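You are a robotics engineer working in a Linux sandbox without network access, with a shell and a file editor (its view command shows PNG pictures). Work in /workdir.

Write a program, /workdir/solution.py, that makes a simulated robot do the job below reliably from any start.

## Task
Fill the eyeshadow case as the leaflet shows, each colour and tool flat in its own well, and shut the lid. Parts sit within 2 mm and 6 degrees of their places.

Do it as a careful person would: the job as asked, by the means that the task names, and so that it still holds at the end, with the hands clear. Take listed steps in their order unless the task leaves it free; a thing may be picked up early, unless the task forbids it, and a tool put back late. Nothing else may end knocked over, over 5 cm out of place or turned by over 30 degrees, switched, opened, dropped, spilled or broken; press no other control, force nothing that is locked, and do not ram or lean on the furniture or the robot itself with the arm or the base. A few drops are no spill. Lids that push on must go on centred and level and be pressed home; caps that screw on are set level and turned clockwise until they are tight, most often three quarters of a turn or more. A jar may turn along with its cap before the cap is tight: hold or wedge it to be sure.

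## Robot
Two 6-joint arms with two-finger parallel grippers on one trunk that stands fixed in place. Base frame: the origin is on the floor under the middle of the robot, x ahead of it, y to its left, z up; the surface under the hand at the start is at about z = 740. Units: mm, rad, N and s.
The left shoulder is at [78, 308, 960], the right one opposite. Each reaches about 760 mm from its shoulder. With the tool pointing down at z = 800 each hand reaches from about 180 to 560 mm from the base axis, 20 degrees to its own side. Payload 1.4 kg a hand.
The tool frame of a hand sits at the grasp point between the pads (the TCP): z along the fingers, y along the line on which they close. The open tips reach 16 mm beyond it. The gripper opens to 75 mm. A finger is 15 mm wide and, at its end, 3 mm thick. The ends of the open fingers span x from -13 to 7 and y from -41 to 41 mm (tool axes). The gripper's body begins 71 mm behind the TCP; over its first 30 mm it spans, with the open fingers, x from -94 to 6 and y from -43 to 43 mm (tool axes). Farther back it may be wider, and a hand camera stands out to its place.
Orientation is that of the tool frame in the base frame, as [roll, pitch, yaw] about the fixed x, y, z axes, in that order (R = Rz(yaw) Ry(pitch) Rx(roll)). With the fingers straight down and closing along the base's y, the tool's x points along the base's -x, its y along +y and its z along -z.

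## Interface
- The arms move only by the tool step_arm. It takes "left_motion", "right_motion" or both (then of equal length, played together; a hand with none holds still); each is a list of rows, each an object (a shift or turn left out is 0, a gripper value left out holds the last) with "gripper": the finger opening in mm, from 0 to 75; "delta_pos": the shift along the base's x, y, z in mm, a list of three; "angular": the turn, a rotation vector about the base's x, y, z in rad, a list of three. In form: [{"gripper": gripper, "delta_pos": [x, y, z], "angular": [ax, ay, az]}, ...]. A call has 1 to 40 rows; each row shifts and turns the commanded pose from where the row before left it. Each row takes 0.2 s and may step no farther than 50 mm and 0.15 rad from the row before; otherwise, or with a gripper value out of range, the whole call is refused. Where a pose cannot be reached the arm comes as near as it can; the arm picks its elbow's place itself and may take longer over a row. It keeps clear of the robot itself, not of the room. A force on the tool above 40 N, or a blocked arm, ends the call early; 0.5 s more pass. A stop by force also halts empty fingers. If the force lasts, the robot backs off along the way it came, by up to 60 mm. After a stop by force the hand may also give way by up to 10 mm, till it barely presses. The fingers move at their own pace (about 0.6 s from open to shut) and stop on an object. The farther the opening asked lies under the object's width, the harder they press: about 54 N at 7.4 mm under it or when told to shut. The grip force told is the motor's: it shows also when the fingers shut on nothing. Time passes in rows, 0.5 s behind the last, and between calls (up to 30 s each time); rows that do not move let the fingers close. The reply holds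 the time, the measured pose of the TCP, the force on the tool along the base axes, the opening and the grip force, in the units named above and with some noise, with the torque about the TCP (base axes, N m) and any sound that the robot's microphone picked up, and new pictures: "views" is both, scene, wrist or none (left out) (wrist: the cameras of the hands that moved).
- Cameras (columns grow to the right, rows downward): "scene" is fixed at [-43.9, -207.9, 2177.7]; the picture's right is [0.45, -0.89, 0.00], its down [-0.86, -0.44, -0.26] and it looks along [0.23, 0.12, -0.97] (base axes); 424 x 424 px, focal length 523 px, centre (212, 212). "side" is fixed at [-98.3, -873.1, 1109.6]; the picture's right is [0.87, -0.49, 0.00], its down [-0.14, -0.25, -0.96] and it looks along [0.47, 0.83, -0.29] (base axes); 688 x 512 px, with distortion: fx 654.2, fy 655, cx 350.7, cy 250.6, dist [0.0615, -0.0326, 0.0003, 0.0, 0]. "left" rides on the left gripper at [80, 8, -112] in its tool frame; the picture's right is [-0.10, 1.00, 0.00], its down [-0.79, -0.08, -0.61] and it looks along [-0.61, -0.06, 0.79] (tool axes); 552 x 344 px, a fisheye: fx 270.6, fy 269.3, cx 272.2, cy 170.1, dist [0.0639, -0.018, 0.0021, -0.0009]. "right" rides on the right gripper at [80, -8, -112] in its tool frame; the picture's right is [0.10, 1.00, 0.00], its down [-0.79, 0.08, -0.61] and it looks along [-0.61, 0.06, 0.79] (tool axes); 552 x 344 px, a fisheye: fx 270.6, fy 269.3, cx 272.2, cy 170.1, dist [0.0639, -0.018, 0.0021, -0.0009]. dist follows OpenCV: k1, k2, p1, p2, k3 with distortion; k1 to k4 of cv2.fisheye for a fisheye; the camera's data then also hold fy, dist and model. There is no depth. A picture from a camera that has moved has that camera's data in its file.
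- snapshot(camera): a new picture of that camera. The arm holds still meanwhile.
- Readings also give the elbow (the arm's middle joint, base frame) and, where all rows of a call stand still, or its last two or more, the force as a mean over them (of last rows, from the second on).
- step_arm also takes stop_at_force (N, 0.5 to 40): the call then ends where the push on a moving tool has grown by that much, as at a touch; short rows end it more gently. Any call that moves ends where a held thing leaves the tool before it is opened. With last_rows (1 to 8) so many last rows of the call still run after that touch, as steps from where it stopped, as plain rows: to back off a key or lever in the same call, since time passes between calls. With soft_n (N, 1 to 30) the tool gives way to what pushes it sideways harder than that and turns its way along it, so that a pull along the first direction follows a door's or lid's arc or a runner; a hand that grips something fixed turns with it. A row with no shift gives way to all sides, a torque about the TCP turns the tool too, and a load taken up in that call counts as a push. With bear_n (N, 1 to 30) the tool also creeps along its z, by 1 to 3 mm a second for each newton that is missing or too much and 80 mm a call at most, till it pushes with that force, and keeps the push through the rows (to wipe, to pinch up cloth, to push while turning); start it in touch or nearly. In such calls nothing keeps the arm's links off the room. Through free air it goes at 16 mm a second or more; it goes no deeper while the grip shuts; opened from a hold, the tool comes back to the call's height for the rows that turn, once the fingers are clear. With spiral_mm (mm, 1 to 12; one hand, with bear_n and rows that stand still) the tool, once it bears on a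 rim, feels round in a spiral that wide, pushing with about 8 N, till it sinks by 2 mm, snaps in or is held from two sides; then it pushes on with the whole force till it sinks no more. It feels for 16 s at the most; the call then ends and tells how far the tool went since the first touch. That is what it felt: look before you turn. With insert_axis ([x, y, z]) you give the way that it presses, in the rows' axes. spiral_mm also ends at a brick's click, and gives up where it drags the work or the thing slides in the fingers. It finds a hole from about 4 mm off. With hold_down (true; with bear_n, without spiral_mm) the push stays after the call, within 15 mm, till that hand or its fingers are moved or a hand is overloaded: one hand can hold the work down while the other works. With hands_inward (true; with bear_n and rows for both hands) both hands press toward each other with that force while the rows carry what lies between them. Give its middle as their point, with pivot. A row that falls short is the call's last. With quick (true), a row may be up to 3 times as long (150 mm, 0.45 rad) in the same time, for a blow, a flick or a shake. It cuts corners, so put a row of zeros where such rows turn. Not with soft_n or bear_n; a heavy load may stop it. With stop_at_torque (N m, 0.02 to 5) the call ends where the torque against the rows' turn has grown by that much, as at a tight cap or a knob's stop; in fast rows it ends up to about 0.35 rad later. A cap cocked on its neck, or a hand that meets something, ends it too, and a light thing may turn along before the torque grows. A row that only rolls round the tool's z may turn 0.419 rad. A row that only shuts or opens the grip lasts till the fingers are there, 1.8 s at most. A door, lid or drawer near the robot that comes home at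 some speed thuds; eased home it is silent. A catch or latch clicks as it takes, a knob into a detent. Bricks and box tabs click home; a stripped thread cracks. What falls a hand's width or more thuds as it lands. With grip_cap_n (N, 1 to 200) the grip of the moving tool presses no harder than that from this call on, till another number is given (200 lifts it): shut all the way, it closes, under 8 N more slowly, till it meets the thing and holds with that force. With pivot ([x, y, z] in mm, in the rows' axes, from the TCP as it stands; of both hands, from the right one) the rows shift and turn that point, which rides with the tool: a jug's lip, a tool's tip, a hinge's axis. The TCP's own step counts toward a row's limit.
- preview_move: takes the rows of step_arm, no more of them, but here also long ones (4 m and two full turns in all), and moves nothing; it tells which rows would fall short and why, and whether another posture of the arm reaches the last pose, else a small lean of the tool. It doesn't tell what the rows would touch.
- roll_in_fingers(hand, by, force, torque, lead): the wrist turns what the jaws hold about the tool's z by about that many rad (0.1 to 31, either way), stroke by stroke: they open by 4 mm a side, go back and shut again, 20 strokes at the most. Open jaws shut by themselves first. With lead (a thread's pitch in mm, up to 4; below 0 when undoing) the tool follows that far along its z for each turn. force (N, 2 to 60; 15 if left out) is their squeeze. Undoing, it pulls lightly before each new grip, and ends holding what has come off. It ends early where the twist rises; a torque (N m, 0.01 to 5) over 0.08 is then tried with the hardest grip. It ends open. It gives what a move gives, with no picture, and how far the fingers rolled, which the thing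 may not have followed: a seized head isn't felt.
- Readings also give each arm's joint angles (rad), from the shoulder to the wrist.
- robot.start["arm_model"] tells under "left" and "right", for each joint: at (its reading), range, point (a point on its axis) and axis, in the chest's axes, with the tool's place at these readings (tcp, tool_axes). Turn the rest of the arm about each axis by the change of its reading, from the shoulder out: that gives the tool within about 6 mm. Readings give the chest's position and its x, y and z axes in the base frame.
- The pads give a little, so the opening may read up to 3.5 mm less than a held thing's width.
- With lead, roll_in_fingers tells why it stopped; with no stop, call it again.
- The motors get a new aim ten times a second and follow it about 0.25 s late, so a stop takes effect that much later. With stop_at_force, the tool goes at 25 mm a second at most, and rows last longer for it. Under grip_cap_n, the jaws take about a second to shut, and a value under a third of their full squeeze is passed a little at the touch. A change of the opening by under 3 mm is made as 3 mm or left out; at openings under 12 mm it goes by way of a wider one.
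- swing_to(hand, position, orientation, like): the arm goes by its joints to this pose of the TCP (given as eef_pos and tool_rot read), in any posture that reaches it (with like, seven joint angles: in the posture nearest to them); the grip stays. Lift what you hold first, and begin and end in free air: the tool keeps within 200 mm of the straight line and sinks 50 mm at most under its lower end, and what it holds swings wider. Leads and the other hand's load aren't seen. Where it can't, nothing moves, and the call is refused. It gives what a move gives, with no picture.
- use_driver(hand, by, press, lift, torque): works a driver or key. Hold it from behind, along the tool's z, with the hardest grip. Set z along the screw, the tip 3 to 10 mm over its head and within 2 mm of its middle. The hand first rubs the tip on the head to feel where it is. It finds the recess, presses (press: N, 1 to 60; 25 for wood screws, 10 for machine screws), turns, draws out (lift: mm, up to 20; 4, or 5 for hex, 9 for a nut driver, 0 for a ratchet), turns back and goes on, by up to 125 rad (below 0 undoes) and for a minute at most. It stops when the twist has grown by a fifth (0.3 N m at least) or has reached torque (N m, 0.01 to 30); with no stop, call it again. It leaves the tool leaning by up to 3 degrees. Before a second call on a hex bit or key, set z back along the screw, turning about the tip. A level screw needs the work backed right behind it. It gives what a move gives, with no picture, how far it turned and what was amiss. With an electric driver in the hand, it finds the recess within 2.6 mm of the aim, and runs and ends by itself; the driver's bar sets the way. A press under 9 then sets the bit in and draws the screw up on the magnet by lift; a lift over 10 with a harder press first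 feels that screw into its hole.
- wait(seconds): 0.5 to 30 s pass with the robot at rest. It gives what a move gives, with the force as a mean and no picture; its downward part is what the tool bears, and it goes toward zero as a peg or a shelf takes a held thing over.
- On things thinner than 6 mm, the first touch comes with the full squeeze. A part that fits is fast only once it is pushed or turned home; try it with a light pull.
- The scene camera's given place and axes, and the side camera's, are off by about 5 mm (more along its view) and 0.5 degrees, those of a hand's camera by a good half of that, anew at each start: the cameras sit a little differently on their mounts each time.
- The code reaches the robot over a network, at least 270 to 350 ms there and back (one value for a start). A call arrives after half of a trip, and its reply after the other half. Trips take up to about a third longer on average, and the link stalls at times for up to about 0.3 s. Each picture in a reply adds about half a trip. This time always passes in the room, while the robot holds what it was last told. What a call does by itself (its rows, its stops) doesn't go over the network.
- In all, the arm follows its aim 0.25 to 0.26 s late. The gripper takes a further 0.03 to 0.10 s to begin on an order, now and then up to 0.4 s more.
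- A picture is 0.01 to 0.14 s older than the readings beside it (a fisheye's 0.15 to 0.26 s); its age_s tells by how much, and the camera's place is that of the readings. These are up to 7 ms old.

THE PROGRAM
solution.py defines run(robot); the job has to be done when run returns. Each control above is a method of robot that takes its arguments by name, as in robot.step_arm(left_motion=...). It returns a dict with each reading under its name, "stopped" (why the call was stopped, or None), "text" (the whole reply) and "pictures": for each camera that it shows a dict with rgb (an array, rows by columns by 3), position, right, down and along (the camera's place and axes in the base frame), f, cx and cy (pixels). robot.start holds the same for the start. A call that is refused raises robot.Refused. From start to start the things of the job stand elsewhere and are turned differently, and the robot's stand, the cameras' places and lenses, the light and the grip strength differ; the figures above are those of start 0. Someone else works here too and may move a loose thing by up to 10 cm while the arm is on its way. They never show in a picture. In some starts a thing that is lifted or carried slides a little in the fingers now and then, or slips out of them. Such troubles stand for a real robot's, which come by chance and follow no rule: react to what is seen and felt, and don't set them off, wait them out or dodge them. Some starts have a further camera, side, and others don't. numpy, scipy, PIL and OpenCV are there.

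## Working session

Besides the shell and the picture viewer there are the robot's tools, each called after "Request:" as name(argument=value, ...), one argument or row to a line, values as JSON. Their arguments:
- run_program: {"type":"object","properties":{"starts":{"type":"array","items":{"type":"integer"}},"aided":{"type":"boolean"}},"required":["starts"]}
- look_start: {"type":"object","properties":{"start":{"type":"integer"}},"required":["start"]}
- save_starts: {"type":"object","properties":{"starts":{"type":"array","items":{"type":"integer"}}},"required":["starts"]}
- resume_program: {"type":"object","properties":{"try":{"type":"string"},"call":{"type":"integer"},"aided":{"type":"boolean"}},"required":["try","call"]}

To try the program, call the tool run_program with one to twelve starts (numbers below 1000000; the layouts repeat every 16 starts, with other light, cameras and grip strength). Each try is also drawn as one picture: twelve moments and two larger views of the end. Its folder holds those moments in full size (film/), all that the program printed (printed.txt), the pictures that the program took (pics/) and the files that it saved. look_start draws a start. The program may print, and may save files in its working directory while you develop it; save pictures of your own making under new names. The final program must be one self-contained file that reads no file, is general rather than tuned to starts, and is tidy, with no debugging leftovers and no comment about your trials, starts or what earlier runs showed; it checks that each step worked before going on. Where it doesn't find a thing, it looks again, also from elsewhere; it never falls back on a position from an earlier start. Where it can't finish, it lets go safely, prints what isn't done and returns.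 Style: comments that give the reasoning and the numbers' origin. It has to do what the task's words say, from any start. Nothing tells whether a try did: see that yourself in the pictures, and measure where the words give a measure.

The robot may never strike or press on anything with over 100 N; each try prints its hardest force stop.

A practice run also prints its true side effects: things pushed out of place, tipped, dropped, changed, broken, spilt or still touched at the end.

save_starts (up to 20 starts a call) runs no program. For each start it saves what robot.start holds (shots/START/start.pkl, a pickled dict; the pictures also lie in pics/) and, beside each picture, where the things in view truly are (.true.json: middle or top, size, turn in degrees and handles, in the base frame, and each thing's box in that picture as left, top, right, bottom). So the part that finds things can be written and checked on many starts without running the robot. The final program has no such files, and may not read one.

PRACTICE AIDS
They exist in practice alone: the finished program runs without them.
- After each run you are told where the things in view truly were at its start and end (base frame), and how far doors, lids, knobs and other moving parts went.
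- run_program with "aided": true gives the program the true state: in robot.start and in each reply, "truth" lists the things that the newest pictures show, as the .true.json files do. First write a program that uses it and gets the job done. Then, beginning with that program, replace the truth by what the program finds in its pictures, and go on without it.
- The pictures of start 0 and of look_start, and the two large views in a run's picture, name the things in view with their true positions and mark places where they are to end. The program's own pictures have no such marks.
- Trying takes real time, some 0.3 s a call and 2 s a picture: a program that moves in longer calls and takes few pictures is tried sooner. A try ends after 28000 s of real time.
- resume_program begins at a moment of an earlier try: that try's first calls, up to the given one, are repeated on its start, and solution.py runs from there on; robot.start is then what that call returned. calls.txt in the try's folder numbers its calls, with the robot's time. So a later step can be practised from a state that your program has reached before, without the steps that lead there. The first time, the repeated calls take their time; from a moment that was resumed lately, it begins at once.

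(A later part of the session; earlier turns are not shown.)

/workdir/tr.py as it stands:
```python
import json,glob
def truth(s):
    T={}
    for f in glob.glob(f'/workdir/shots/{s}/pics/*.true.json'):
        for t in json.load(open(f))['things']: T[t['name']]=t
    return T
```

```bash
cd /workdir/dev && cat p2_model.py; python3 an.py 019 81 95 93 84
```

```text
# ---------------------------------------------------------------- the things, as measured in the hand cameras

# Places count from the middle of the case's top as it stands at first: x toward the hinge, y to the left.
CASE = np.array([80.4, 134.75])  # half sizes
BOARD = np.array([[-109.5, -342.3], [218.5, 342.3]])  # corners
WELL_Z, REST_Z, BOARD_Z, TABLE_Z = -3.8, -2.3, -7.6, -19.6
RESTS = np.array([[75.0, -259.0], [189.0, -215.0]])  # corners of the patch with the tools' two rows of wooden rests
HEIGHT = 9.0  # of pans and tools alike
LEAFLET, LEAN = (424.0, 304.0), rad(60)


def outside(xy, low, high):
    """Distance of points from a rectangle, below zero inside it."""
    d = np.maximum(low - xy[..., :2], xy[..., :2] - high)
    return np.minimum(d.max(-1), 0) + np.linalg.norm(np.maximum(d, 0), axis=-1)


class Case:
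    """Where the case stands. It is light and lies loose on the board, so a push may shift it."""

    def __init__(self):
        self.p, self.R = np.zeros(3), np.eye(3)

    def local(self, X):
        return (X - self.p) @ self.R

    def pose(self, p, R):
        """A pose that is given relative to the case."""
        return self.p + self.R @ p, self.R @ R

    def distance(self, X):
        return outside(self.local(X), -CASE, CASE)

    def seat(self, name):
        return self.pose(WELL[name], SEATED)

    def sinks(self, X):
        """Whether all these points lie over one well, give or take 1.5 mm."""
        X = self.local(np.atleast_2d(X)) * [1, 1, 0] + UP * (WELL_Z + HEIGHT / 2)
        return any(SHAPE[name].distance(X, WELL[name], SEATED).max() < 2.4 for name in WELL)


case = Case()


def ground(X, grow=0.0):
    """Height of case, board or table under points, with their edges moved out by `grow`."""
    return np.where(case.distance(X) < grow, 0.0, np.where(outside(X, *BOARD) < grow, BOARD_Z, TABLE_Z))


def rim_outline(half):
    """A circle or a rectangle with these half sizes, but for its corners."""
    if half[0] == half[1]:
        out = np.array([heading(a) for a in np.arange(48) * np.pi / 24])
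        return np.stack([out * half[0], np.cross(UP, out), out], 1)
    sides = []
    for axis in (0, 1):
        for sign in (-1, 1):
            out, run = sign * np.eye(3)[axis], np.eye(3)[1 - axis] * (half[1 - axis] - 2)
            sides.append(trace(out * half[axis] - run, out * half[axis] + run, out, 10 + 8 * axis))
    return np.concatenate(sides)


class Shape:
    """A pan: its size, the outline of the powder, which ends `rim` short of that, and the outline of its well."""

    tool = False
    slack = 15.0  # on their way down the fingers are so much wider than the thing
    bare = 3.2  # so much of it is left below the fingertips, to go into the well

    def __init__(self, size, rim, well):
        self.round = size[0] == size[1]
        self.half = np.array(size) / 2
        self.moments = (self.half - rim) / (2 if self.round else np.sqrt(3))
        self.edge, self.well = rim_outline(self.half - rim), rim_outline(np.array(well) / 2)[::2]
        square = np.array([[x, y, 0] for x in (-1, 0, 1) for y in (-1, 0, 1) if x or y])
        self.corners = (self.edge[::2, 2] if self.round else square) * [*self.half, 0]

    def distance(self, X, p, R):
        """Distance of points from a pan whose face has this pose."""
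        local = (X - p) @ R
        side = np.hypot(local[..., 0], local[..., 1]) - self.half[0] if self.round else outside(local, -self.half, self.half)
        return np.maximum(side, np.abs(local[..., 2] + HEIGHT / 2) - HEIGHT / 2)

    def hull(self, p, R):
        """Points round the top and the bottom of a pan whose face has this pose."""
        return p + np.concatenate([self.corners, self.corners - HEIGHT * UP]) @ R.T


class Stick(Shape):
    """A tool: a round handle and a tip, posed like a long pan that just encloses it, with x toward the tip.

    `handle` gives the radius along the handle, and `tint` the weights of red, green and blue that set it off
    from the board, the case, the wood and its own tip.
    """
    tool = True
    slack, bare = 13.0, 0.5

    def __init__(self, handle, tint):
        super().__init__((72.5, HEIGHT), 0, (74.3, 11.2))
        self.stations, self.radii = np.array(handle, float).T
        self.tint = np.array(tint, np.float32)

    def outline(self, eye):
        """The handle's sides and ends as seen from a place, all in the tool's own frame."""
        x, axis = np.eye(3)[0], -UP * HEIGHT / 2
        toward = unit((eye - axis) * [0, 1, 1])
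        aside = np.cross(x, toward)
        rows = [[axis + s * x + way * aside * np.interp(s, self.stations, self.radii), x, way * aside]
                for way in (-1, 1) for s in np.linspace(self.stations[0] + 2, self.stations[-1] - 2, 16)]
        # The butt shows the far half of its rim to an eye behind it; the tip hides the far half of the other end.
        for k, way, half in ((0, -1, np.sign(eye[0] - self.stations[0])), (-1, 1, 1)):
            for a in np.linspace(-0.55, 0.55, 5):
                out = half * toward * np.cos(a) + aside * np.sin(a)
                rows.append([axis + self.stations[k] * x + self.radii[k] * out, np.cross(x, out), way * x])
        return np.array(rows)

    def tinge(self, view):
        """A picture in which the handle has about 1 and grey things 0, whatever the shade."""
        return cv2.GaussianBlur((view.rgb / view.board) @ self.tint / (view.grey / view.board.mean() + 0.5), (0, 0), 0.8)


ROUND, DEEP = Shape((27, 27), 0.6, (28.86, 28.86)), Shape((49, 28), 0.65, (51.0, 29.7))
TOOLS = {"applicator": Stick([(-36.4, 4.65), (13, 4.75), (19.7, 3.3)], (2.7, -4.5, 1.8)),
         "brush": Stick([(-36.3, 4.2), (10, 4.3), (25, 3.6)], (-1.4, 5.2, -3.8)),
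         "pencil": Stick([(-36.3, 4.1), (19.5, 4.1)], (-2.6, 0, 2.6))}

# The leaflet's view from above, row by row from the hinge and from left to right: each row's shape, x and pitch,
# and each powder's red, green and blue as multiples of the board's grey.
ROWS = [(DEEP, 55.2, 63.45, {"pearl": (1.45, 1.38, 1.27), "champagne": (1.3, 1.07, 0.78), "rose": (1.37, 0.97, 0.98),
                             "bronze": (1.0, 0.62, 0.41)}),
        (ROUND, 11.95, 42.3, {"white": (1.5, 1.49, 1.48), "yellow": (1.42, 1.19, 0.24), "orange": (1.5, 0.76, 0.28),
                              "red": (1.2, 0.27, 0.3), "pink": (1.52, 0.87, 1.14), "purple": (0.68, 0.38, 0.97)}),
        (ROUND, -31.3, 42.3, {"green": (0.47, 0.91, 0.39), "teal": (0.19, 0.93, 0.95), "blue": (0.32, 0.55, 1.15),
                              "grey": (0.84, 0.85, 0.91), "brown": (0.68, 0.44, 0.28), "black": (0.22, 0.21, 0.22)})]
SHAPE = {name: shape for shape, _, _, row in ROWS for name in row} | TOOLS
COLOUR = {name: np.array(colour) for *_, row in ROWS for name, colour in row.items()}
# The leaflet's second step puts in the tools, in the front row with their tips to the right, and the deep pans.
WELL = {name: np.array([x, pitch * ((len(row) - 1) / 2 - k), WELL_Z + HEIGHT])
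        for _, x, pitch, row in [(None, -66.0, 84.6, TOOLS), *ROWS] for k, name in enumerate(row)}
SEATED = turn([0, 0, -np.pi / 2])
NEUTRAL = ("white", "grey")
# What else has a pan's outline: the bare metal of one that lies face down, and an empty well.
OTHERS = {"metal": np.array([1.0, 0.98, 0.95]), "well": np.array([0.36, 0.35, 0.36])}


def case_outline(camera):
    """The dark case against the board: a wall that faces the camera shows its foot, the others their top."""
    sides = []
    for axis in (0, 1):
        for sign in (-1, 1):
            out, run = sign * np.eye(3)[axis], np.eye(3)[1 - axis] * (CASE[1 - axis] - 10)
            middle = out * CASE[axis] + UP * BOARD_Z * (camera @ out > CASE[axis])
            sides.append(trace(middle - run, middle + run, out, int(CASE[1 - axis] / 2.5)))
    return np.concatenate(sides)


def well_outline(camera, name):
    """An empty well's rim, where the shaded wall under it faces the camera."""
    edge = placed(SHAPE[name].well, WELL[name] * [1, 1, 0], SEATED)
    return edge[(unit(camera - edge[:, 0]) * edge[:, 2]).sum(1) < -0.3]


def frame_outline(corners, count):
    """The edges of a flat four-cornered thing."""
    corners = np.array(corners, float)
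    return np.concatenate([trace(a, b, unit((a + b) / 2 - corners.mean(0)), count)
                           for a, b in zip(corners, np.roll(corners, -1, 0))])


def find_station(picture):
    """From the scene camera: the case's place and yaw in the base frame, the leaflet's in the case's, a score."""
    view = View(picture)
    view.p[2] -= 740 - TABLE_Z
    tint = 100 * (view.rgb[..., 0] - view.rgb[..., 2]) / (view.grey + 10)
    # Board and leaflet are grey and white on a table of warm wood.
    warmth = cv2.GaussianBlur(np.maximum(tint - np.percentile(tint, 10), 0) + 5, (0, 0), 0.8)
    (x0, y0), (x1, y1) = BOARD
    board = frame_outline([[x, y, BOARD_Z] for x, y in ((x0, y0), (x1, y0), (x1, y1), (x0, y1))], 9)
    outlines = [(view.grey, case_outline(np.zeros(3))[::6]), (warmth, board)]
    p, yaw, _ = match(view, outlines, around(450, 230, 12), around(0, 360, 12), around(0, 0.5, 0.07), 12)
    p, yaw, score = match(view, outlines, around(p[0], 16, 2), around(p[1], 16, 2), around(yaw, 0.07, 0.01), 4)
    back = turn([0, 0, -yaw])
    view.p, view.R = back @ (view.p - p), back @ view.R
    top = LEAFLET[1] * np.array([np.cos(LEAN), 0, np.sin(LEAN)])
    sheet = np.array([[0, -1, 0], [0, 1, 0], [0, 1, 0], [0, -1, 0]]) * LEAFLET[0] / 2 + [0 * top, 0 * top, top, top]
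    outlines = [(warmth, frame_outline(sheet + UP * TABLE_Z, 12))]
    at, turned, _ = match(view, outlines, around(270, 60, 8), around(0, 120, 8), around(0, 0.4, 0.04), 10)
    at, turned, _ = match(view, outlines, around(at[0], 12, 2), around(at[1], 12, 2), around(turned, 0.05, 0.01), 4)
    return p + UP * (740 - TABLE_Z), yaw, (at, turned), score


def finger_corners(width, side):
    """Corners of one finger in the tool frame: the tip's three, its back's knee and heel, the pad's heel."""
    corners = [[6.15, 0, 14.4], [6.15, 2.8, 14.4], [-4.3, 0, 14.4], [6.35, 7.47, -12.8], [6.5, 20.7, -45],
               [-53.9, 2.5, -40]]
    return (np.array(corners) + [0, width / 2, 0]) * [1, side, 1]


def finger_outline(width):
    lines = []
    for side in (-1, 1):
        inner, outer, rear, knee, heel, pad = finger_corners(width, side)
        lines += [trace(inner, outer, UP, 7)[2:5], trace(outer, knee, [0, side, 0], 12)[1:],
                  trace(knee, heel, [0, side, 0], 16), trace(rear - [0, 0.8 * side, 0], pad, [0, -side, 0], 26)[5:]]
    return np.concatenate(lines)
appli  114sn |59rtrrrrCEsdd??
brush  66sn |84rtrrrrCEsddd??
penci  52sn |112rtrrCEsdd??
pearl  67sn |139rtrrrrCEsd??
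champ  138sn |181r*rCPn |196rtrrrCEsd?
rose  65sn |222rtrrCEsddd?
bronz FAILED 274sn |318X*
white  55sn |321ltrrrrCEsdd?
grey  240sn |344ltbrrrrrn |357l*tbrCPn |378lt(gone)rrrrrn |394l(gone)n |403lt(gone)rrCEsdd?
yello  47sn |424ltrrrCEsd?
orang  136sn |456l*rCPn |473ltrrCEssdd?
red  57sn |497ltrrrCEsssd?
pink  117sn |523l*rrrCPn |541rtrrrrCEssd?
purpl  159sn |564l*S(tight)n |576l*tbrCPn |592rtrrrCEsd?
green  49sn |615ltrrCEsd?
teal  40sn |633ltrrCEsd?
blue  81sn |654l*rCPn |668ltrrCEsd?
brown  43sn |687ltrrCEsd?
black  51sn |705rtrrCEsd?
bronz  176s??????????????????????n |747r*brCPn |768r*rCPn |782rtrrCEsdd?
826 2247 swept [20.11 14.32  4.56] (2.10 4.50 1.00)
830 2265 pressed 9.38 True (1.70 0.00 11.30)
832 2273 END cpu 297.15
??????????????????????
appli  115sn |63rtrrrCEsdd??
brush  62sn |87rtrrrCEsddd??
penci  131sn |113rtrrCEsddd???-n |146rrCEsdd??
pearl  69sn |173rtrrCEsdd?
champ  48sn |195rtrrCEsd??
rose  110sn |220r*rrCPn |240rtrrCEssd?
bronz  42sn |259rtrrrCEsd?
white  74sn |286ltrrCEsd?
grey  50sn |305ltrrrCEsdd?
yello  42sn |326ltrrCEsd?
orang  45sn |345ltrrCEsdd?
red  52sn |366ltrrCEsddd?
pink  91sn |393l*rCPn |407ltrrCEsd?
purpl  52sn |426ltrrrCEsdd?
green  79sn |450l*rCPn |464ltrrCEsd?
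teal  97sn |487l*rCPn |501ltrrCEsdd?
blue  50sn |522ltrrrCEsdd?
brown  42sn |544ltrrCEsd?
black  40sn |562ltrrCEsd?
602 1526 swept [22.41 14.29  8.22] (2.60 6.50 2.70)
606 1544 pressed 7.78 True (-1.10 0.90 13.70)
608 1551 END cpu 181.36
??????????????????????
appli  127sn |61rtrrrCEsd??
brush  53sn |83rtrrrCEsdd??
penci  50sn |107rtrrrCEsd??
pearl  53sn |128rtrrCEsddd?
champ  102sn |160r*rCPn |175rtrrCEsd?
rose  40sn |194rtrrCEsd?
bronz  46sn |213rtrrrrCEsd?
white  79sn |246rtrrCEsd?
grey  413sn |266X*Sn |276l*Sn |304l*tbrCPn |354rtrrCEsd???-n |385rrrCEsddd?
yello  92sn |407ltrrrrrCPn |427ltrrrCEsd?
orang  115sn |446r(gone)n |453r(gone)n |464rtrrrrCEsd?
red  61sn |486ltrrrrrCEsddd?
pink  55sn |512rtrrrrCEsd?
purpl  105sn |534l*(gone)n |539l*tbrrCPn |557rtrrCEsd?
green  56sn |578ltrrrrrCEsdd?
teal  44sn |602ltrrCEsdd?
blue  96sn |626l*rCPn |641ltrrrrCEsd?
brown  48sn |662rtrrCEsd?
black  57sn |682rtrrCEsdd?
731 1898 swept [20.96 15.72  5.92] (2.50 2.60 2.50)
736 1919 pressed 3.29 False (1.70 -1.20 7.30)
745 1950 swept [ 0.66  3.84 -3.33] (2.80 -0.80 -1.30)
749 1968 pressed 8.39 True (0.90 -0.80 13.40)
751 1975 END cpu 230.55
??????????????????????(case)
appli  142sn |57rtrrrrCEsssssdEsssssddd??
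brush  54sn |95rtrrrCEsd??
penci  62sn |119rtrrCEsddd??
pearl FAILED 67sn |150r*rrrrrn |167X*
champ  69sn |173rtrrrCEssdd?
rose  45sn |196rtrrCEsdd?
bronz  83sn |218r*rCPn |234rtrrCEsd?
white  45sn |254ltrrCEsd?
grey  46sn |272ltrrCEsdd?
yello  54sn |293ltrrrrrCEsdd?
orang  111sn |322l*rrrCPn |340ltrrrCEsdd?
red  45sn |362ltrrCEsd?
pink  45sn |380ltrrCEsd?
purpl  42sn |399ltrrCEsd?
green  111sn |426l*rCPn |441ltrrCEsdd?
teal  43sn |461ltrrCEsdd?
blue  88sn |484l*rCPn |500ltrrrCEsd?
brown  47sn |520ltrrCEsdd?
black  127sn |540rtrtn |552rtrtn |563rtrrrCEsd?
pearl  172s?????????????????????n |605r*rCPn |630rtrrCEssd?
670 1719 swept [22.34 14.54  8.53] (1.50 5.80 3.60)
674 1737 pressed 8.42 True (0.70 -0.10 13.80)
676 1744 END cpu 176.41
??????????????????????
```

```bash
cd /workdir && awk '$1>=243 && $1<=319' runs/019_start81/log.txt | cut -c1-330; echo ...; awk '$1>=735 && $1<=785' runs/019_start81/log.txt | grep -v -E "sits|trim" | cut -c1-330; cat runs/019_start81/printed.txt | head -40 | cut -c1-250
```

```text
245 668 note ((pearl -169 -176 10 80 3.7) (champagne -108 -127 7 99 3.1))
247 675 note ((champagne 229 -248 -3 30 4.3) (champagne 198 -194 10 19 4.2))
249 683 note ((champagne -118 -174 -6 95 5.0))
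251 690 note ((champagne 211 -247 4 51 4.7) (champagne -167 -443 8 72 4.2))
253 697 note ((pearl 284 -181 3 86 3.5) (pearl 284 -192 3 87 4.3) (metal -106 -184 7 93 4.5))
255 707 note ((metal -119 -179 -5 95 4.3) (metal 81 -48 14 92 3.6))
257 719 note ((yellow 149 304 1 0 2.3) (red 84 246 1 0 2.3) (green 84 187 1 0 1.6))
260 727 note ()
262 733 note ((champagne -118 -179 -4 89 2.4))
264 740 note ((champagne -118 -178 -5 88 3.4) (champagne -116 -139 9 62 4.4) (pearl -132 -175 -1 33 4.7) (champagne -148 -276 2 30 4.7) (champagne -215 -277 -11 0 4.6))
266 746 note ((champagne 231 -346 -7 13 4.1))
270 760 note ((yellow 147 307 1 0 2.0) (orange 24 357 -4 36 2.5) (blue -49 357 -5 29 2.2) (pink 193 355 -4 51 2.7) (grey 198 172 1 0 3.9))
272 766 note ((purple 308 243 -11 0 2.0) (red 84 245 1 0 2.5) (green 83 187 1 0 1.9) (black -99 241 1 0 1.9) (white 21 192 8 66 3.3) (white 194 171 6 92 3.9))
274 777 note ((purple 308 242 -11 0 1.6) (brown -26 306 1 0 2.4) (yellow 148 301 1 0 2.8) (metal 36 335 7 30 3.5))
276 784 note ()
279 797 note ((metal -114 -178 0 26 4.6))
281 809 note ()
284 819 note ((metal -121 -141 -5 77 3.4))
286 827 note ()
288 833 note ((pearl 282 -181 2 81 4.5) (black 262 -362 2 77 4.9))
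290 841 note ((bronze -126 -178 -5 91 2.4))
292 845 note ((bronze -127 -178 -5 89 3.5) (metal -118 -179 2 41 2.2))
294 850 note ()
296 855 note ()
298 860 note ()
300 866 note ((red 84 243 1 0 2.6) (teal -97 190 1 0 2.6) (white 14 182 7 85 3.2) (brown -29 303 5 102 3.4) (black -100 241 1 0 2.2))
302 874 note ((teal -92 189 1 0 2.3) (black -95 240 1 0 1.5))
305 886 note ((orange 22 354 -7 103 2.8) (metal 282 603 9 78 5.0))
307 896 note ((purple 308 245 -11 0 2.0) (brown -27 306 1 0 3.5) (yellow 148 303 1 0 2.3) (green 84 187 1 0 2.1) (blue -50 355 -5 33 2.3) (orange 24 354 -4 36 3.3) (black 95 117 22 32 4.1) (pink 195 352 -4 48 4.9) (grey 200 169 2 4 3.9))
310 906 note ((red 84 243 1 0 2.8) (yellow 147 300 1 0 2.9) (white 194 164 6 93 3.6))
314 919 note ((bronze -125 -177 -5 89 3.1))
316 926 note ((bronze -127 -178 -5 89 2.9) (metal -118 -180 1 41 1.9))
318 931 note ((bronze -126 -177 -5 90 3.1) (pearl -115 -175 0 42 3.7))
318 931 found bronze [-125.75 -177.4    -4.45] [-1.   -0.02  0.  ] -19.60 False 3.12
318 931 plan bronze inf None False
318 931 FAILED bronze no hand can take the bronze
...
745 2055 note ((bronze -127 -178 -5 89 2.6) (champagne -176 -192 -4 89 3.5) (metal -118 -179 2 42 2.2))
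747 2060 note ((bronze -127 -179 -5 89 3.3) (champagne -220 -160 9 59 4.6))
747 2060 found bronze [-126.94 -178.35   -5.05] [-1.   -0.02  0.01] -19.60 False 3.01
747 2060 plan bronze 20.82 (right (2 -110) 0.36) False
749 2066 blind
750 2070   settle [-0.4   0.38  0.91] [-3.21  3.89 -1.71 -2.28 -2.75 -4.47] [  2.  18. -12. -15.   9.   6.] [ 0.  1. -0. -1.  0.  0.]
750 2070 round it [-0.42  0.35  0.91]
751 2071 closed 48.10 33.80
752 2072 not felt False
754 2077 put down [ -61.  -210.     6.4] [-1.    0.07  0.  ] 14.47
756 2082   settle [ 2.52 -0.17 -0.9 ] [ 0.81 -7.78 11.51 -2.05 -0.62 -3.21] [  7.  19.  -3. -27.   9.   4.] [ 0.  1. -0. -1.  0.  0.]
759 2088 note ()
762 2094 note ((bronze -60 -211 7 90 2.7))
764 2098 note ((bronze -61 -212 7 89 2.4))
766 2103 note ((bronze -59 -211 7 90 1.8) (pearl -48 -207 12 36 3.2))
768 2108 note ((bronze -59 -211 7 90 3.6))
768 2108 found bronze [ -59.05 -211.16    6.98] [-1.    0.08 -0.  ] -7.60 False 3.48
768 2108 plan bronze 11.75 (right (0 -80) 0.09) False
770 2112 sight [ -59.05 -211.16    6.98] [-0.16 -0.33  0.06] [-0.22  0.3  -0.22] 1.00 -0.06
771 2116   settle [-1.25  0.56 -0.91] [-0.28 -2.54 -1.86 -0.01  2.56 -1.18] [  5.  12.   6. -13.  10.   6.] [ 0.  1.  1. -1.  0.  0.]
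771 2116 round it [-1.25  0.55 -0.91]
772 2118 closed 48.10 33.40
773 2119 held [ 3.8  -0.16 11.92] [ 0.99 -0.01 -0.15] moved [-0.45 -0.12  0.01] [ 0.04 -1.07  0.34] grow -0.06 0.95
775 2123 put down [ -40.   -210.      8.81] [-0.47  0.53  0.71] 5.70
777 2131   settle [ 1.61 -1.07  2.12] [ 0.63  3.87  7.   -6.65 -2.49  2.67] [  9.  27.  -2. -31.   7.   8.] [ 0.  1. -0. -1.  0.  0.]
780 2136 note ((bronze -32 -220 2 0 3.5))
782 2141 note ((bronze -33 -220 2 0 1.7))
782 2141 found bronze [ -32.75 -219.57    1.53] [ 0. -0.  1.] -7.60 True 1.72
782 2141 plan bronze 0.86 (right (0 -10) 0.15) True
784 2146 sight [ -32.75 -219.57    1.53] [-0.72  0.16  0.  ] [ 0.15  0.12 -0.14] 0.88 -0.18
785 2151   settle [ 2.14 -0.2  -1.12] [-1.99 -7.41  8.78  0.67 -2.07  2.74] [  3.  26.  -3. -34.  10.  10.] [ 0.  1. -0. -1.  0.  0.]
785 2151 touch [ 2.12 -0.4  -1.12]
785 2151 sight [ -33.47 -219.41    1.53] [-0.05  0.04  0.  ] [ 0.14  0.12 -0.02] 0.88 -0.20
no hand can take the bronze
The case is filled and shut.
```

```bash
cd /workdir && awk '$1>=143 && $1<=168' runs/019_start95/log.txt | cut -c1-330; echo ...; awk '$1>=530 && $1<=632' runs/019_start95/log.txt | grep -v -E "sits|trim" | cut -c1-330; python3 -c "
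from tr import truth
for s in (1,15):
    for n,t in truth(s).items():
        if t['tilt']>3 or 'black' in n: print(s,n,t['centre'],t['tilt'])
"
```

```text
144 417 note ((rose -97 -176 2 0 2.3) (pearl -117 -246 0 26 2.6))
146 422 note ((rose -98 -176 2 0 2.5) (pearl -117 -247 -1 26 3.4))
148 426 note ((pearl -118 -248 -1 26 1.3) (rose -98 -174 2 0 3.1))
150 432 note ((pearl -117 -248 -1 27 1.0) (metal -104 -241 3 98 3.5))
150 432 found pearl [-116.64 -247.64   -0.42] [-0.46 -0.01  0.89] -19.60 False 1.02
150 432 plan pearl 14.69 (right (2 -60) 6.84) False
152 439 sight [-116.64 -247.64   -0.42] [-0.79 -0.71  0.18] [-1.1   0.33  0.48] 0.88 0.33
153 442   settle [-0.39  1.82 13.02] [ -3.06  24.7   15.23 -62.47  10.95   8.5 ] [  6.  38.   6. -72.  17.  18.] [ 0.  1. -0. -1.  0.  0.]
153 442 round it [ 0.47  1.8  13.02]
154 445   settle [-0.93  2.26 19.14] [  -6.22   24.77   29.94 -101.76   12.25   10.99] [   2.   49.   22. -112.   21.   25.] [ 0.  1. -0. -1.  0.  0.]
154 445 round it [-0.03  1.54 12.63]
155 448   settle [-2.46  1.84 24.63] [  -3.17   42.08   24.68 -119.63   17.36   17.95] [   6.   68.   15. -129.   37.   33.] [ 0.  1. -0. -1.  0.  0.]
155 448 round it [-1.56  1.1  11.8 ]
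156 451   settle [-2.97  1.81 30.57] [  -1.53   57.6    24.6  -142.04   21.18   23.7 ] [   8.   83.   15. -152.   41.   39.] [ 0.  1. -0. -1.  0.  0.]
156 451 round it [-1.25  0.76 11.84]
157 455   settle [-3.43  2.01 37.07] [   0.26   65.58   32.91 -175.51   26.45   29.62] [  10.   91.   23. -184.   44.   43.] [ 0.  1. -1. -1.  0.  0.]
157 455 round it [-0.94  0.76 12.42]
160 462 note ((rose -103 -178 2 0 2.7) (pearl -118 -248 -1 27 2.2))
163 468 note ((rose -102 -179 2 0 2.5) (pearl -117 -248 0 27 3.2))
165 473 note ((rose -102 -179 2 0 2.3) (pearl -117 -248 0 27 2.3))
167 479 note ((pearl -117 -248 -1 26 1.6))
167 479 found pearl [-117.03 -248.08   -0.86] [-0.45 -0.    0.9 ] -19.60 False 1.55
167 479 plan pearl inf None False
167 479 FAILED pearl no hand can take the pearl
...
530 1336 held [-2.39 -0.1  11.45] [ 0.34  0.   -0.94] moved [ 0.03 -0.1   0.05] [-0.17 -0.13 -0.05] grow -0.16 1.00
530 1336 entry brown 1.27 5.89 [-0.87 -0.5   0.  ] 13.00
531 1340   settle [-0.61 -0.6   0.55] [ -0.58  11.61 -20.43  15.56   1.34   0.17] [ 5. 28. -6. -4. 12.  7.] [ 0.  1.  1. -1.  0.  0.]
531 1340    off [-3.59] -0.53 0.55 sunk 0 [-0.35 -0.17 -0.04] tips 2.95
532 1342    off [1.18] -0.56 1.14 sunk 0 [-1.08  1.26 -0.05] tips 3.53
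533 1343 held [-2.31 -0.04 11.41] [ 0.34  0.01 -0.94] moved [-0.04 -0.07  0.05] [-0.05 -0.51 -0.06] grow 0.95 1.00
533 1343    off [-0.58] -0.52 0.74 sunk 0 [-0.95  0.7  -0.06] tips 3.06
534 1346    off [0.86] -0.00 0.80 sunk 0 [-1.22  1.14 -0.17] tips 3.10
535 1348 held [-2.35 -0.11 11.4 ] [ 0.34  0.   -0.94] moved [ 0.09 -0.07  0.01] [-0.04 -0.08 -0.01] grow -0.20 1.00
535 1348    off [-0.69] -0.65 0.49 sunk 0 [-0.95  1.2   0.03] tips 2.81
538 1353 DONE brown
540 1358 note ((black -106 212 1 0 1.2))
540 1358 found black [-106.24  212.43    1.45] [ 0. -0.  1.] -7.60 True 1.18
540 1358 plan black 2.37 (right (0 -20) 0.72) True
543 1370 sight [-106.24  212.43    1.45] [ 2.25 -1.3   0.  ] [ 0.01  0.02 -0.  ] 1.00 -0.01
544 1374   settle [-0.93 -1.79  5.59] [  6.02   3.21  13.09 -25.69   6.51   3.61] [ 16.  34.   2. -50.  18.  12.] [ 0.  1. -0. -1.  0.  0.]
544 1374 touch [ 1.35 -1.5   5.59]
545 1375 sight [-103.99  211.12    1.45] [-1.85  1.75  0.  ] [ 0.03  0.   -0.  ] 1.00 0.10
545 1375 round it [ 4.11 -1.96  2.36]
546 1379   settle [-1.21 -5.24  6.15] [ 13.02   3.29  15.34 -28.98   5.98   8.  ] [ 19.  33.   6. -55.  15.  13.] [ 0.  1. -0. -1.  0.  0.]
546 1379 touch [ 4.51 -2.94  6.15]
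547 1380 sight [-105.84  212.87    1.45] [ 1.4  -0.41  0.  ] [ 0.03  0.04 -0.  ] 1.00 0.15
552 1395 note ((black -107 212 1 0 1.5))
552 1395 found black [-106.58  212.07    1.37] [ 0. -0.  1.] -7.60 True 1.55
552 1395 plan black 3.03 (right (0 -30) 1.17) True
555 1408 sight [-106.58  212.07    1.37] [ 1.79 -0.32  0.  ] [-0.  0.  0.] 1.00 -0.05
556 1412   settle [-1.21 -3.05  5.92] [  8.89   7.57   7.27 -25.6    7.13   5.47] [ 14.  40.  -1. -52.  16.  12.] [ 0.  1. -0. -1.  0.  0.]
556 1412 touch [ 2.43 -2.21  5.92]
557 1413 sight [-104.79  211.75    1.37] [-0.09  0.21  0.  ] [ 0.01 -0.    0.  ] 1.00 0.07
557 1413 round it [ 3.45 -0.54  2.83]
558 1416   settle [ 0.83 -3.05  5.66] [ 8.42  8.71  2.45 -8.53  9.72  4.44] [ 14.  42.  -7. -34.  19.  11.] [ 0.  1. -0. -1.  0.  0.]
558 1416 touch [ 3.15 -0.29  5.66]
559 1417 sight [-104.88  211.95    1.37] [ 0.09 -0.3   0.  ] [ 0. -0.  0.] 1.00 0.06
563 1432 note ((black -107 212 1 0 1.9) (champagne -159 116 -1 34 3.7))
563 1432 found black [-106.77  211.59    1.31] [-0. -0.  1.] -7.60 True 1.87
563 1432 plan black 3.14 (right (0 -10) 1.53) True
567 1447 sight [-106.77  211.59    1.31] [ 3.64 -1.44  0.  ] [-0.01  0.11  0.  ] 1.00 0.10
568 1451   settle [-1.55  1.11  4.47] [ -0.17   6.1    6.23 -21.72   4.86  -1.52] [ 10.  37.  -7. -48.  16.   8.] [ 0.  1. -0. -1.  0.  0.]
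568 1451 touch [-1.57 -1.07  4.47]
568 1451 sight [-103.13  210.15    1.31] [-1.94  0.98 -0.  ] [-0.    0.14 -0.  ] 1.00 -0.34
569 1452 sight [-105.08  211.13    1.31] [-1.99  1.41 -0.  ] [-0.06  0.16 -0.  ] 1.00 -0.33
569 1452 round it [ 3.91 -1.4  -4.43]
570 1455   settle [-2.22  1.2  -2.89] [ -2.05   0.49 -13.13   8.25  -0.84  -3.94] [ 3. 16. -4. -4.  6.  1.] [ 0.  1.  1. -1.  0.  0.]
570 1455 round it [-0.24 -1.57 -2.89]
571 1457   settle [-1.42  1.45 -1.45] [ -2.5    2.71 -11.62   8.04   0.02  -1.91] [ 5. 19. -2. -1.  8.  4.] [ 0.  1.  1. -1.  0.  0.]
571 1457 round it [-0.57 -0.08 -0.01]
572 1459 closed 25.60 30.70
573 1460 held [-4.75 -0.   11.52] [ 0.17  0.   -0.99] moved [ 1.13 -0.79  0.  ] [0.06 0.42 0.  ] grow -0.23 1.00
576 1467 held [-4.76  0.02 11.62] [ 0.16 -0.   -0.99] moved [-0.    0.02 -0.1 ] [-0.3   0.58  0.01] grow -0.27 0.96
576 1467 entry black 0.92 5.59 [-0.86 -0.51  0.  ] 13.00
577 1471   settle [-2.75 -0.52 -1.75] [ 2.86 -7.56 -0.19 -5.43  1.78  1.04] [  6.  16.   9. -17.   8.   7.] [ 0.  1.  1. -1.  0.  0.]
577 1471    off [-0.26] 0.58 -0.45 sunk 1.37 [-0.29  0.7  -0.1 ] tips 0.39
578 1474    off [2.45] -0.02 -0.60 sunk 1.19 [-0.54  1.42  0.03] tips 0.53
579 1475 held [-4.77  0.01 11.62] [ 0.16  0.   -0.99] moved [ 0.01  0.02 -0.01] [-0.16 -0.1  -0.04] grow -0.27 1.00
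579 1475    off [-0.27] 0.52 -0.55 sunk 1.18 [-0.62  1.09 -0.03] tips 0.56
582 1480 DONE black
601 1528 note ((pearl -119 -248 -2 25 3.5))
603 1534 note ((pearl -120 -248 -2 24 1.3))
605 1538 note ((pearl -121 -247 -2 25 1.7) (champagne -159 -235 1 91 4.6))
605 1538 found pearl [-120.9  -247.22   -1.21] [-0.41 -0.01  0.91] -19.60 False 1.85
605 1538 plan pearl 10.47 (right (2 -50) 1.14) False
607 1545 sight [-120.9  -247.22   -1.21] [ 1.11 -1.8   0.3 ] [ 0.18  0.26 -0.63] 0.68 0.49
608 1548   settle [-0.22  1.72  1.83] [ -7.47   0.29   6.35 -14.07   2.15  -5.64] [  1.  14.  -2. -20.   7.   2.] [ 0.  1. -0. -1.  0.  0.]
608 1548 round it [0.5  1.66 1.83]
609 1550 closed 48.20 32.40
610 1551 not felt None
612 1555 put down [ -61.   -252.      4.72] [-0.26  0.01  0.97] 1.35
614 1561   settle [0.53 0.15 0.98] [-2.77  3.36  0.56 -1.82 -2.88 -0.43] [  1.  26.  -2. -28.   7.   5.] [ 0.  1. -0. -1.  0.  0.]
617 1567 note ((pearl -57 -253 11 21 4.1))
620 1576 note ()
622 1584 note ()
624 1594 note ()
626 1601 note ()
628 1608 note ((pearl -59 -253 2 0 2.1))
630 1613 note ((pearl -59 -252 1 0 2.3))
630 1613 found pearl [ -58.72 -252.25    1.45] [ 0. -0.  1.] -7.60 True 2.29
630 1613 plan pearl 0.89 (right (2 -10) 0.09) True
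632 1617 sight [ -58.72 -252.25    1.45] [-1.01  0.36 -0.  ] [ 0.04 -0.21  0.13] 0.96 0.06
1 orange eyeshadow pan [412.0, 239.0, 751.0] 37
1 pink eyeshadow pan [585.0, 236.0, 752.0] 49
1 blue eyeshadow pan [338.0, 240.0, 751.0] 35
1 black eyeshadow pan [290.0, 128.0, 756.0] 0
1 deep champagne pan [415.0, -457.0, 752.0] 39
1 deep bronze pan [269.0, -287.0, 754.0] 90
15 orange eyeshadow pan [222.0, -80.0, 751.0] 37
15 green eyeshadow pan [345.0, 289.0, 751.0] 37
15 blue eyeshadow pan [490.0, 289.0, 751.0] 37
15 black eyeshadow pan [234.0, 151.0, 756.0] 0
15 deep pearl pan [226.0, -307.0, 755.0] 29
15 deep bronze pan [381.0, -406.0, 753.0] 35
```

```bash
cd /workdir/dev && cat > /tmp/t.py <<'E'
import pickle,sys,numpy as np
np.set_printoptions(suppress=True,precision=1)
for s in sys.argv[2:]:
    r=pickle.load(open(f'../runs/{sys.argv[1]}_start{s}/rec.pkl','rb')); last={}; out=[]
    for v in r['views']:
        p,R=v['case']; x=np.r_[p[:2],np.degrees(np.arctan2(R[1,0],R[0,0]))]
        l=last.get(0,np.zeros(3))
        if np.abs((x-l)*[1,1,2.5]).max()>5.5: out.append(f"{v['call']}{v['hand'][0]}:{x}"); last[0]=x
    print(s,' '.join(out),'end',x)
E
python3 /tmp/t.py 019 81 82 83 84 86 87 89 90 91 93 94 95; awk '$1>=722' ../runs/019_start93/log.txt | cut -c1-250; ls ../runs/019_start93 ../runs/019_start93/film
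```

```text
81  end [-1.1  2.  -0.9]
82  end [-0.3  0.9 -1.3]
83  end [-1.2  3.4 -0.7]
84  end [ 0.5  3.4 -0.2]
86  end [-0.4  3.3 -0.4]
87 615l:[-3.6  5.9  0.1] 623l:[-13.8  -3.9   0.6] 625l:[-3.7 -0.7 -0.4] end [-1.7  2.9 -0.6]
89  end [-1.4  2.2 -0.2]
90 760l:[-4.6  8.3  0.1] 835r:[-1.5  2.7 -0.3] end [-1.2  3.   0.1]
91  end [ 1.   2.9 -0.6]
93  end [ 2.  -0.3  0.2]
94  end [ 0.6  4.4 -0.3]
95  end [-0.2  1.4 -0.5]
723 1870 trim [ 0.41  0.47  0.28  0.04  0.01  0.01  0.02 -0.01  0.01] 0.89
723 1870 sits? pearl 1 1.25 [-0.49 -0.45  0.7 ] [ 0.33 -1.28] 0.85 1.00
723 1870 trim [ 0.13  0.06  0.01  0.01  0.    0.    0.   -0.    0.  ] 0.89
723 1870 trim [ 0.03  0.01 -0.    0.    0.    0.   -0.   -0.    0.  ] 0.89
723 1870 sits? white 1 1.10 [-0.53 -0.87  0.58] [ 2.12 -1.  ] 0.89 0.90
723 1870 trim [ 0.01 -0.   -0.    0.   -0.   -0.   -0.   -0.    0.  ] 0.89
725 1874 trim [-0.99 -0.49 -0.34 -0.    0.02  0.02  0.19  0.17 -0.03] 0.94
725 1874 sits? green 1 0.57 [ 0.35 -0.55  0.26] [ 1.21 -0.04] -0.22 1.00
728 1885 trim [ 0.69 -0.6   1.38 -0.33 -0.06 -0.03 -0.05  0.35 -0.11] 0.87
731 1898 swept [20.96 15.72  5.92] (2.50 2.60 2.50)
736 1919 pressed 3.29 False (1.70 -1.20 7.30)
740 1932 trim [ 6.04 -0.39  9.18  0.38  0.09  0.1   0.49 -0.44  0.24] 0.44
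742 1936 case found at [17.   34.71  0.  ] 0.16
742 1936 trim [-0.27  0.42 -2.24 -0.23 -0.07 -0.07 -0.42  0.45 -0.1 ] 0.98
745 1950 TEXT (heard: click)
745 1950 swept [ 0.66  3.84 -3.33] (2.80 -0.80 -1.30)
749 1968 pressed 8.39 True (0.90 -0.80 13.40)
751 1975 END cpu 230.55
../runs/019_start93:
calls.txt
film
film.png
log.txt
pics
printed.txt
rec.pkl
solution.py

../runs/019_start93/film:
00_0s.png
01_43s.png
02_109s.png
03_175s.png
04_301s.png
05_467s.png
06_720s.png
07_942s.png
08_1167s.png
09_1368s.png
10_1687s.png
11_1975s.png
```

```bash
cd /workdir/dev && cat sv.py; python3 sv.py 019_start93 728 740 742 c=3; grep -h -E "swept|pressed|click" ../runs/019_start*/log.txt | cut -c1-120; sed -n '726,752p' ../runs/019_start93/calls.txt | cut -c1-200
```

```text
from lib import *
# sv.py run_start calls... [z=zoom] [c=x0,y0,x1,y1] [p=x,y,z marker]
run=sys.argv[1]; r,get,calls=loadrun(run); o=dict(a.split('=') for a in sys.argv[2:] if '=' in a); z=float(o.get('z',1)); x0,y0,x1,y1=map(int,o.get('c','0,0,552,344').split(',')); ims=[]
for c in [int(a) for a in sys.argv[2:] if '=' not in a]:
    c=min(k for k in calls if k>=c); a,v=get(c,False); im=gam(v.rgb,z)
    if 'p' in o: dots(im,v.pixel(np.array(list(map(float,o['p'].split(','))))+ROUND.edge[::2,0]),z)
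    im=im[int(y0*z):int(y1*z),int(x0*z):int(x1*z)].copy(); cv2.putText(im,str(c),(4,14),0,.5,(255,0,0)); ims.append(im)
n=int(o.get('n',2)); ims+=[ims[0]*0]*(-len(ims)%n)
cv2.imwrite('/workdir/v/a.png',np.vstack([np.hstack(ims[k:k+n]) for k in range(0,len(ims),n)])[...,::-1])
826 2247 swept [20.11 14.32  4.56] (2.10 4.50 1.00)
829 2261 TEXT (heard: click)
830 2265 pressed 9.38 True (1.70 0.00 11.30)
605 1620 swept [20.22 14.36  5.78] (1.00 5.10 2.10)
608 1634 TEXT (heard: click)
609 1638 pressed 8.31 True (1.90 -1.20 13.40)
602 1526 swept [22.41 14.29  8.22] (2.60 6.50 2.70)
605 1540 TEXT (heard: click)
606 1544 pressed 7.78 True (-1.10 0.90 13.70)
652 1655 swept [19.18 14.63  5.53] (2.30 5.30 1.50)
655 1669 TEXT (heard: click)
656 1673 pressed 8.04 True (1.30 -1.60 13.00)
732 1847 swept [21.51 14.54  7.72] (2.40 3.80 1.50)
735 1861 TEXT (heard: click)
736 1865 pressed 9.06 True (2.50 -3.00 11.10)
792 2036 swept [14.8  15.35  0.9 ] (1.80 3.30 0.60)
795 2050 TEXT (heard: click)
796 2053 pressed 9.28 True (2.80 -2.50 11.10)
876 2387 swept [ -5.75   4.92 -14.49] (-0.50 0.20 -0.70)
880 2407 pressed 1.86 False (0.40 0.00 7.70)
888 2434 swept [ 12.69 -15.56   4.46] (1.60 -3.70 1.80)
891 2449 TEXT (heard: click)
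892 2453 pressed 8.62 True (1.00 0.00 12.20)
575 1484 swept [15.25 14.09  5.66] (2.80 4.20 1.30)
578 1499 TEXT (heard: click)
579 1503 pressed 6.63 True (1.80 -0.70 12.70)
731 1898 swept [20.96 15.72  5.92] (2.50 2.60 2.50)
736 1919 pressed 3.29 False (1.70 -1.20 7.30)
745 1950 TEXT (heard: click)
745 1950 swept [ 0.66  3.84 -3.33] (2.80 -0.80 -1.30)
749 1968 pressed 8.39 True (0.90 -0.80 13.40)
670 1719 swept [22.34 14.54  8.53] (1.50 5.80 3.60)
673 1733 TEXT (heard: click)
674 1737 pressed 8.42 True (0.70 -0.10 13.80)
726 1878.4 s step_arm
727 1883.7 s step_arm
728 1884.7 s step_arm
729 1889.0 s step_arm
730 1891.8 s step_arm
731 1897.7 s step_arm
732 1900.9 s step_arm
733 1905.3 s step_arm
734 1914.2 s step_arm
735 1915.2 s step_arm
736 1918.9 s step_arm
737 1922.0 s step_arm
738 1927.1 s step_arm
739 1930.7 s step_arm
740 1931.7 s step_arm
741 1934.4 s step_arm
742 1935.5 s step_arm
743 1941.8 s step_arm
744 1944.7 s step_arm
745 1950.5 s step_arm
746 1953.2 s step_arm
747 1958.6 s step_arm
748 1964.5 s step_arm
749 1968.1 s step_arm
750 1971.1 s step_arm
751 1974.6 s step_armTraceback (most recent call last):
  File "/workdir/dev/sv.py", line 3, in <module>
    run=sys.argv[1]; r,get,calls=loadrun(run); o=dict(a.split('=') for a in sys.argv[2:] if '=' in a); z=float(o.get('z',1)); x0,y0,x1,y1=map(int,o.get('c','0,0,552,344').split(',')); ims=[]
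                                                                                                                              ^^^^^^^^^^^
ValueError: not enough values to unpack (expected 4, got 1)
```

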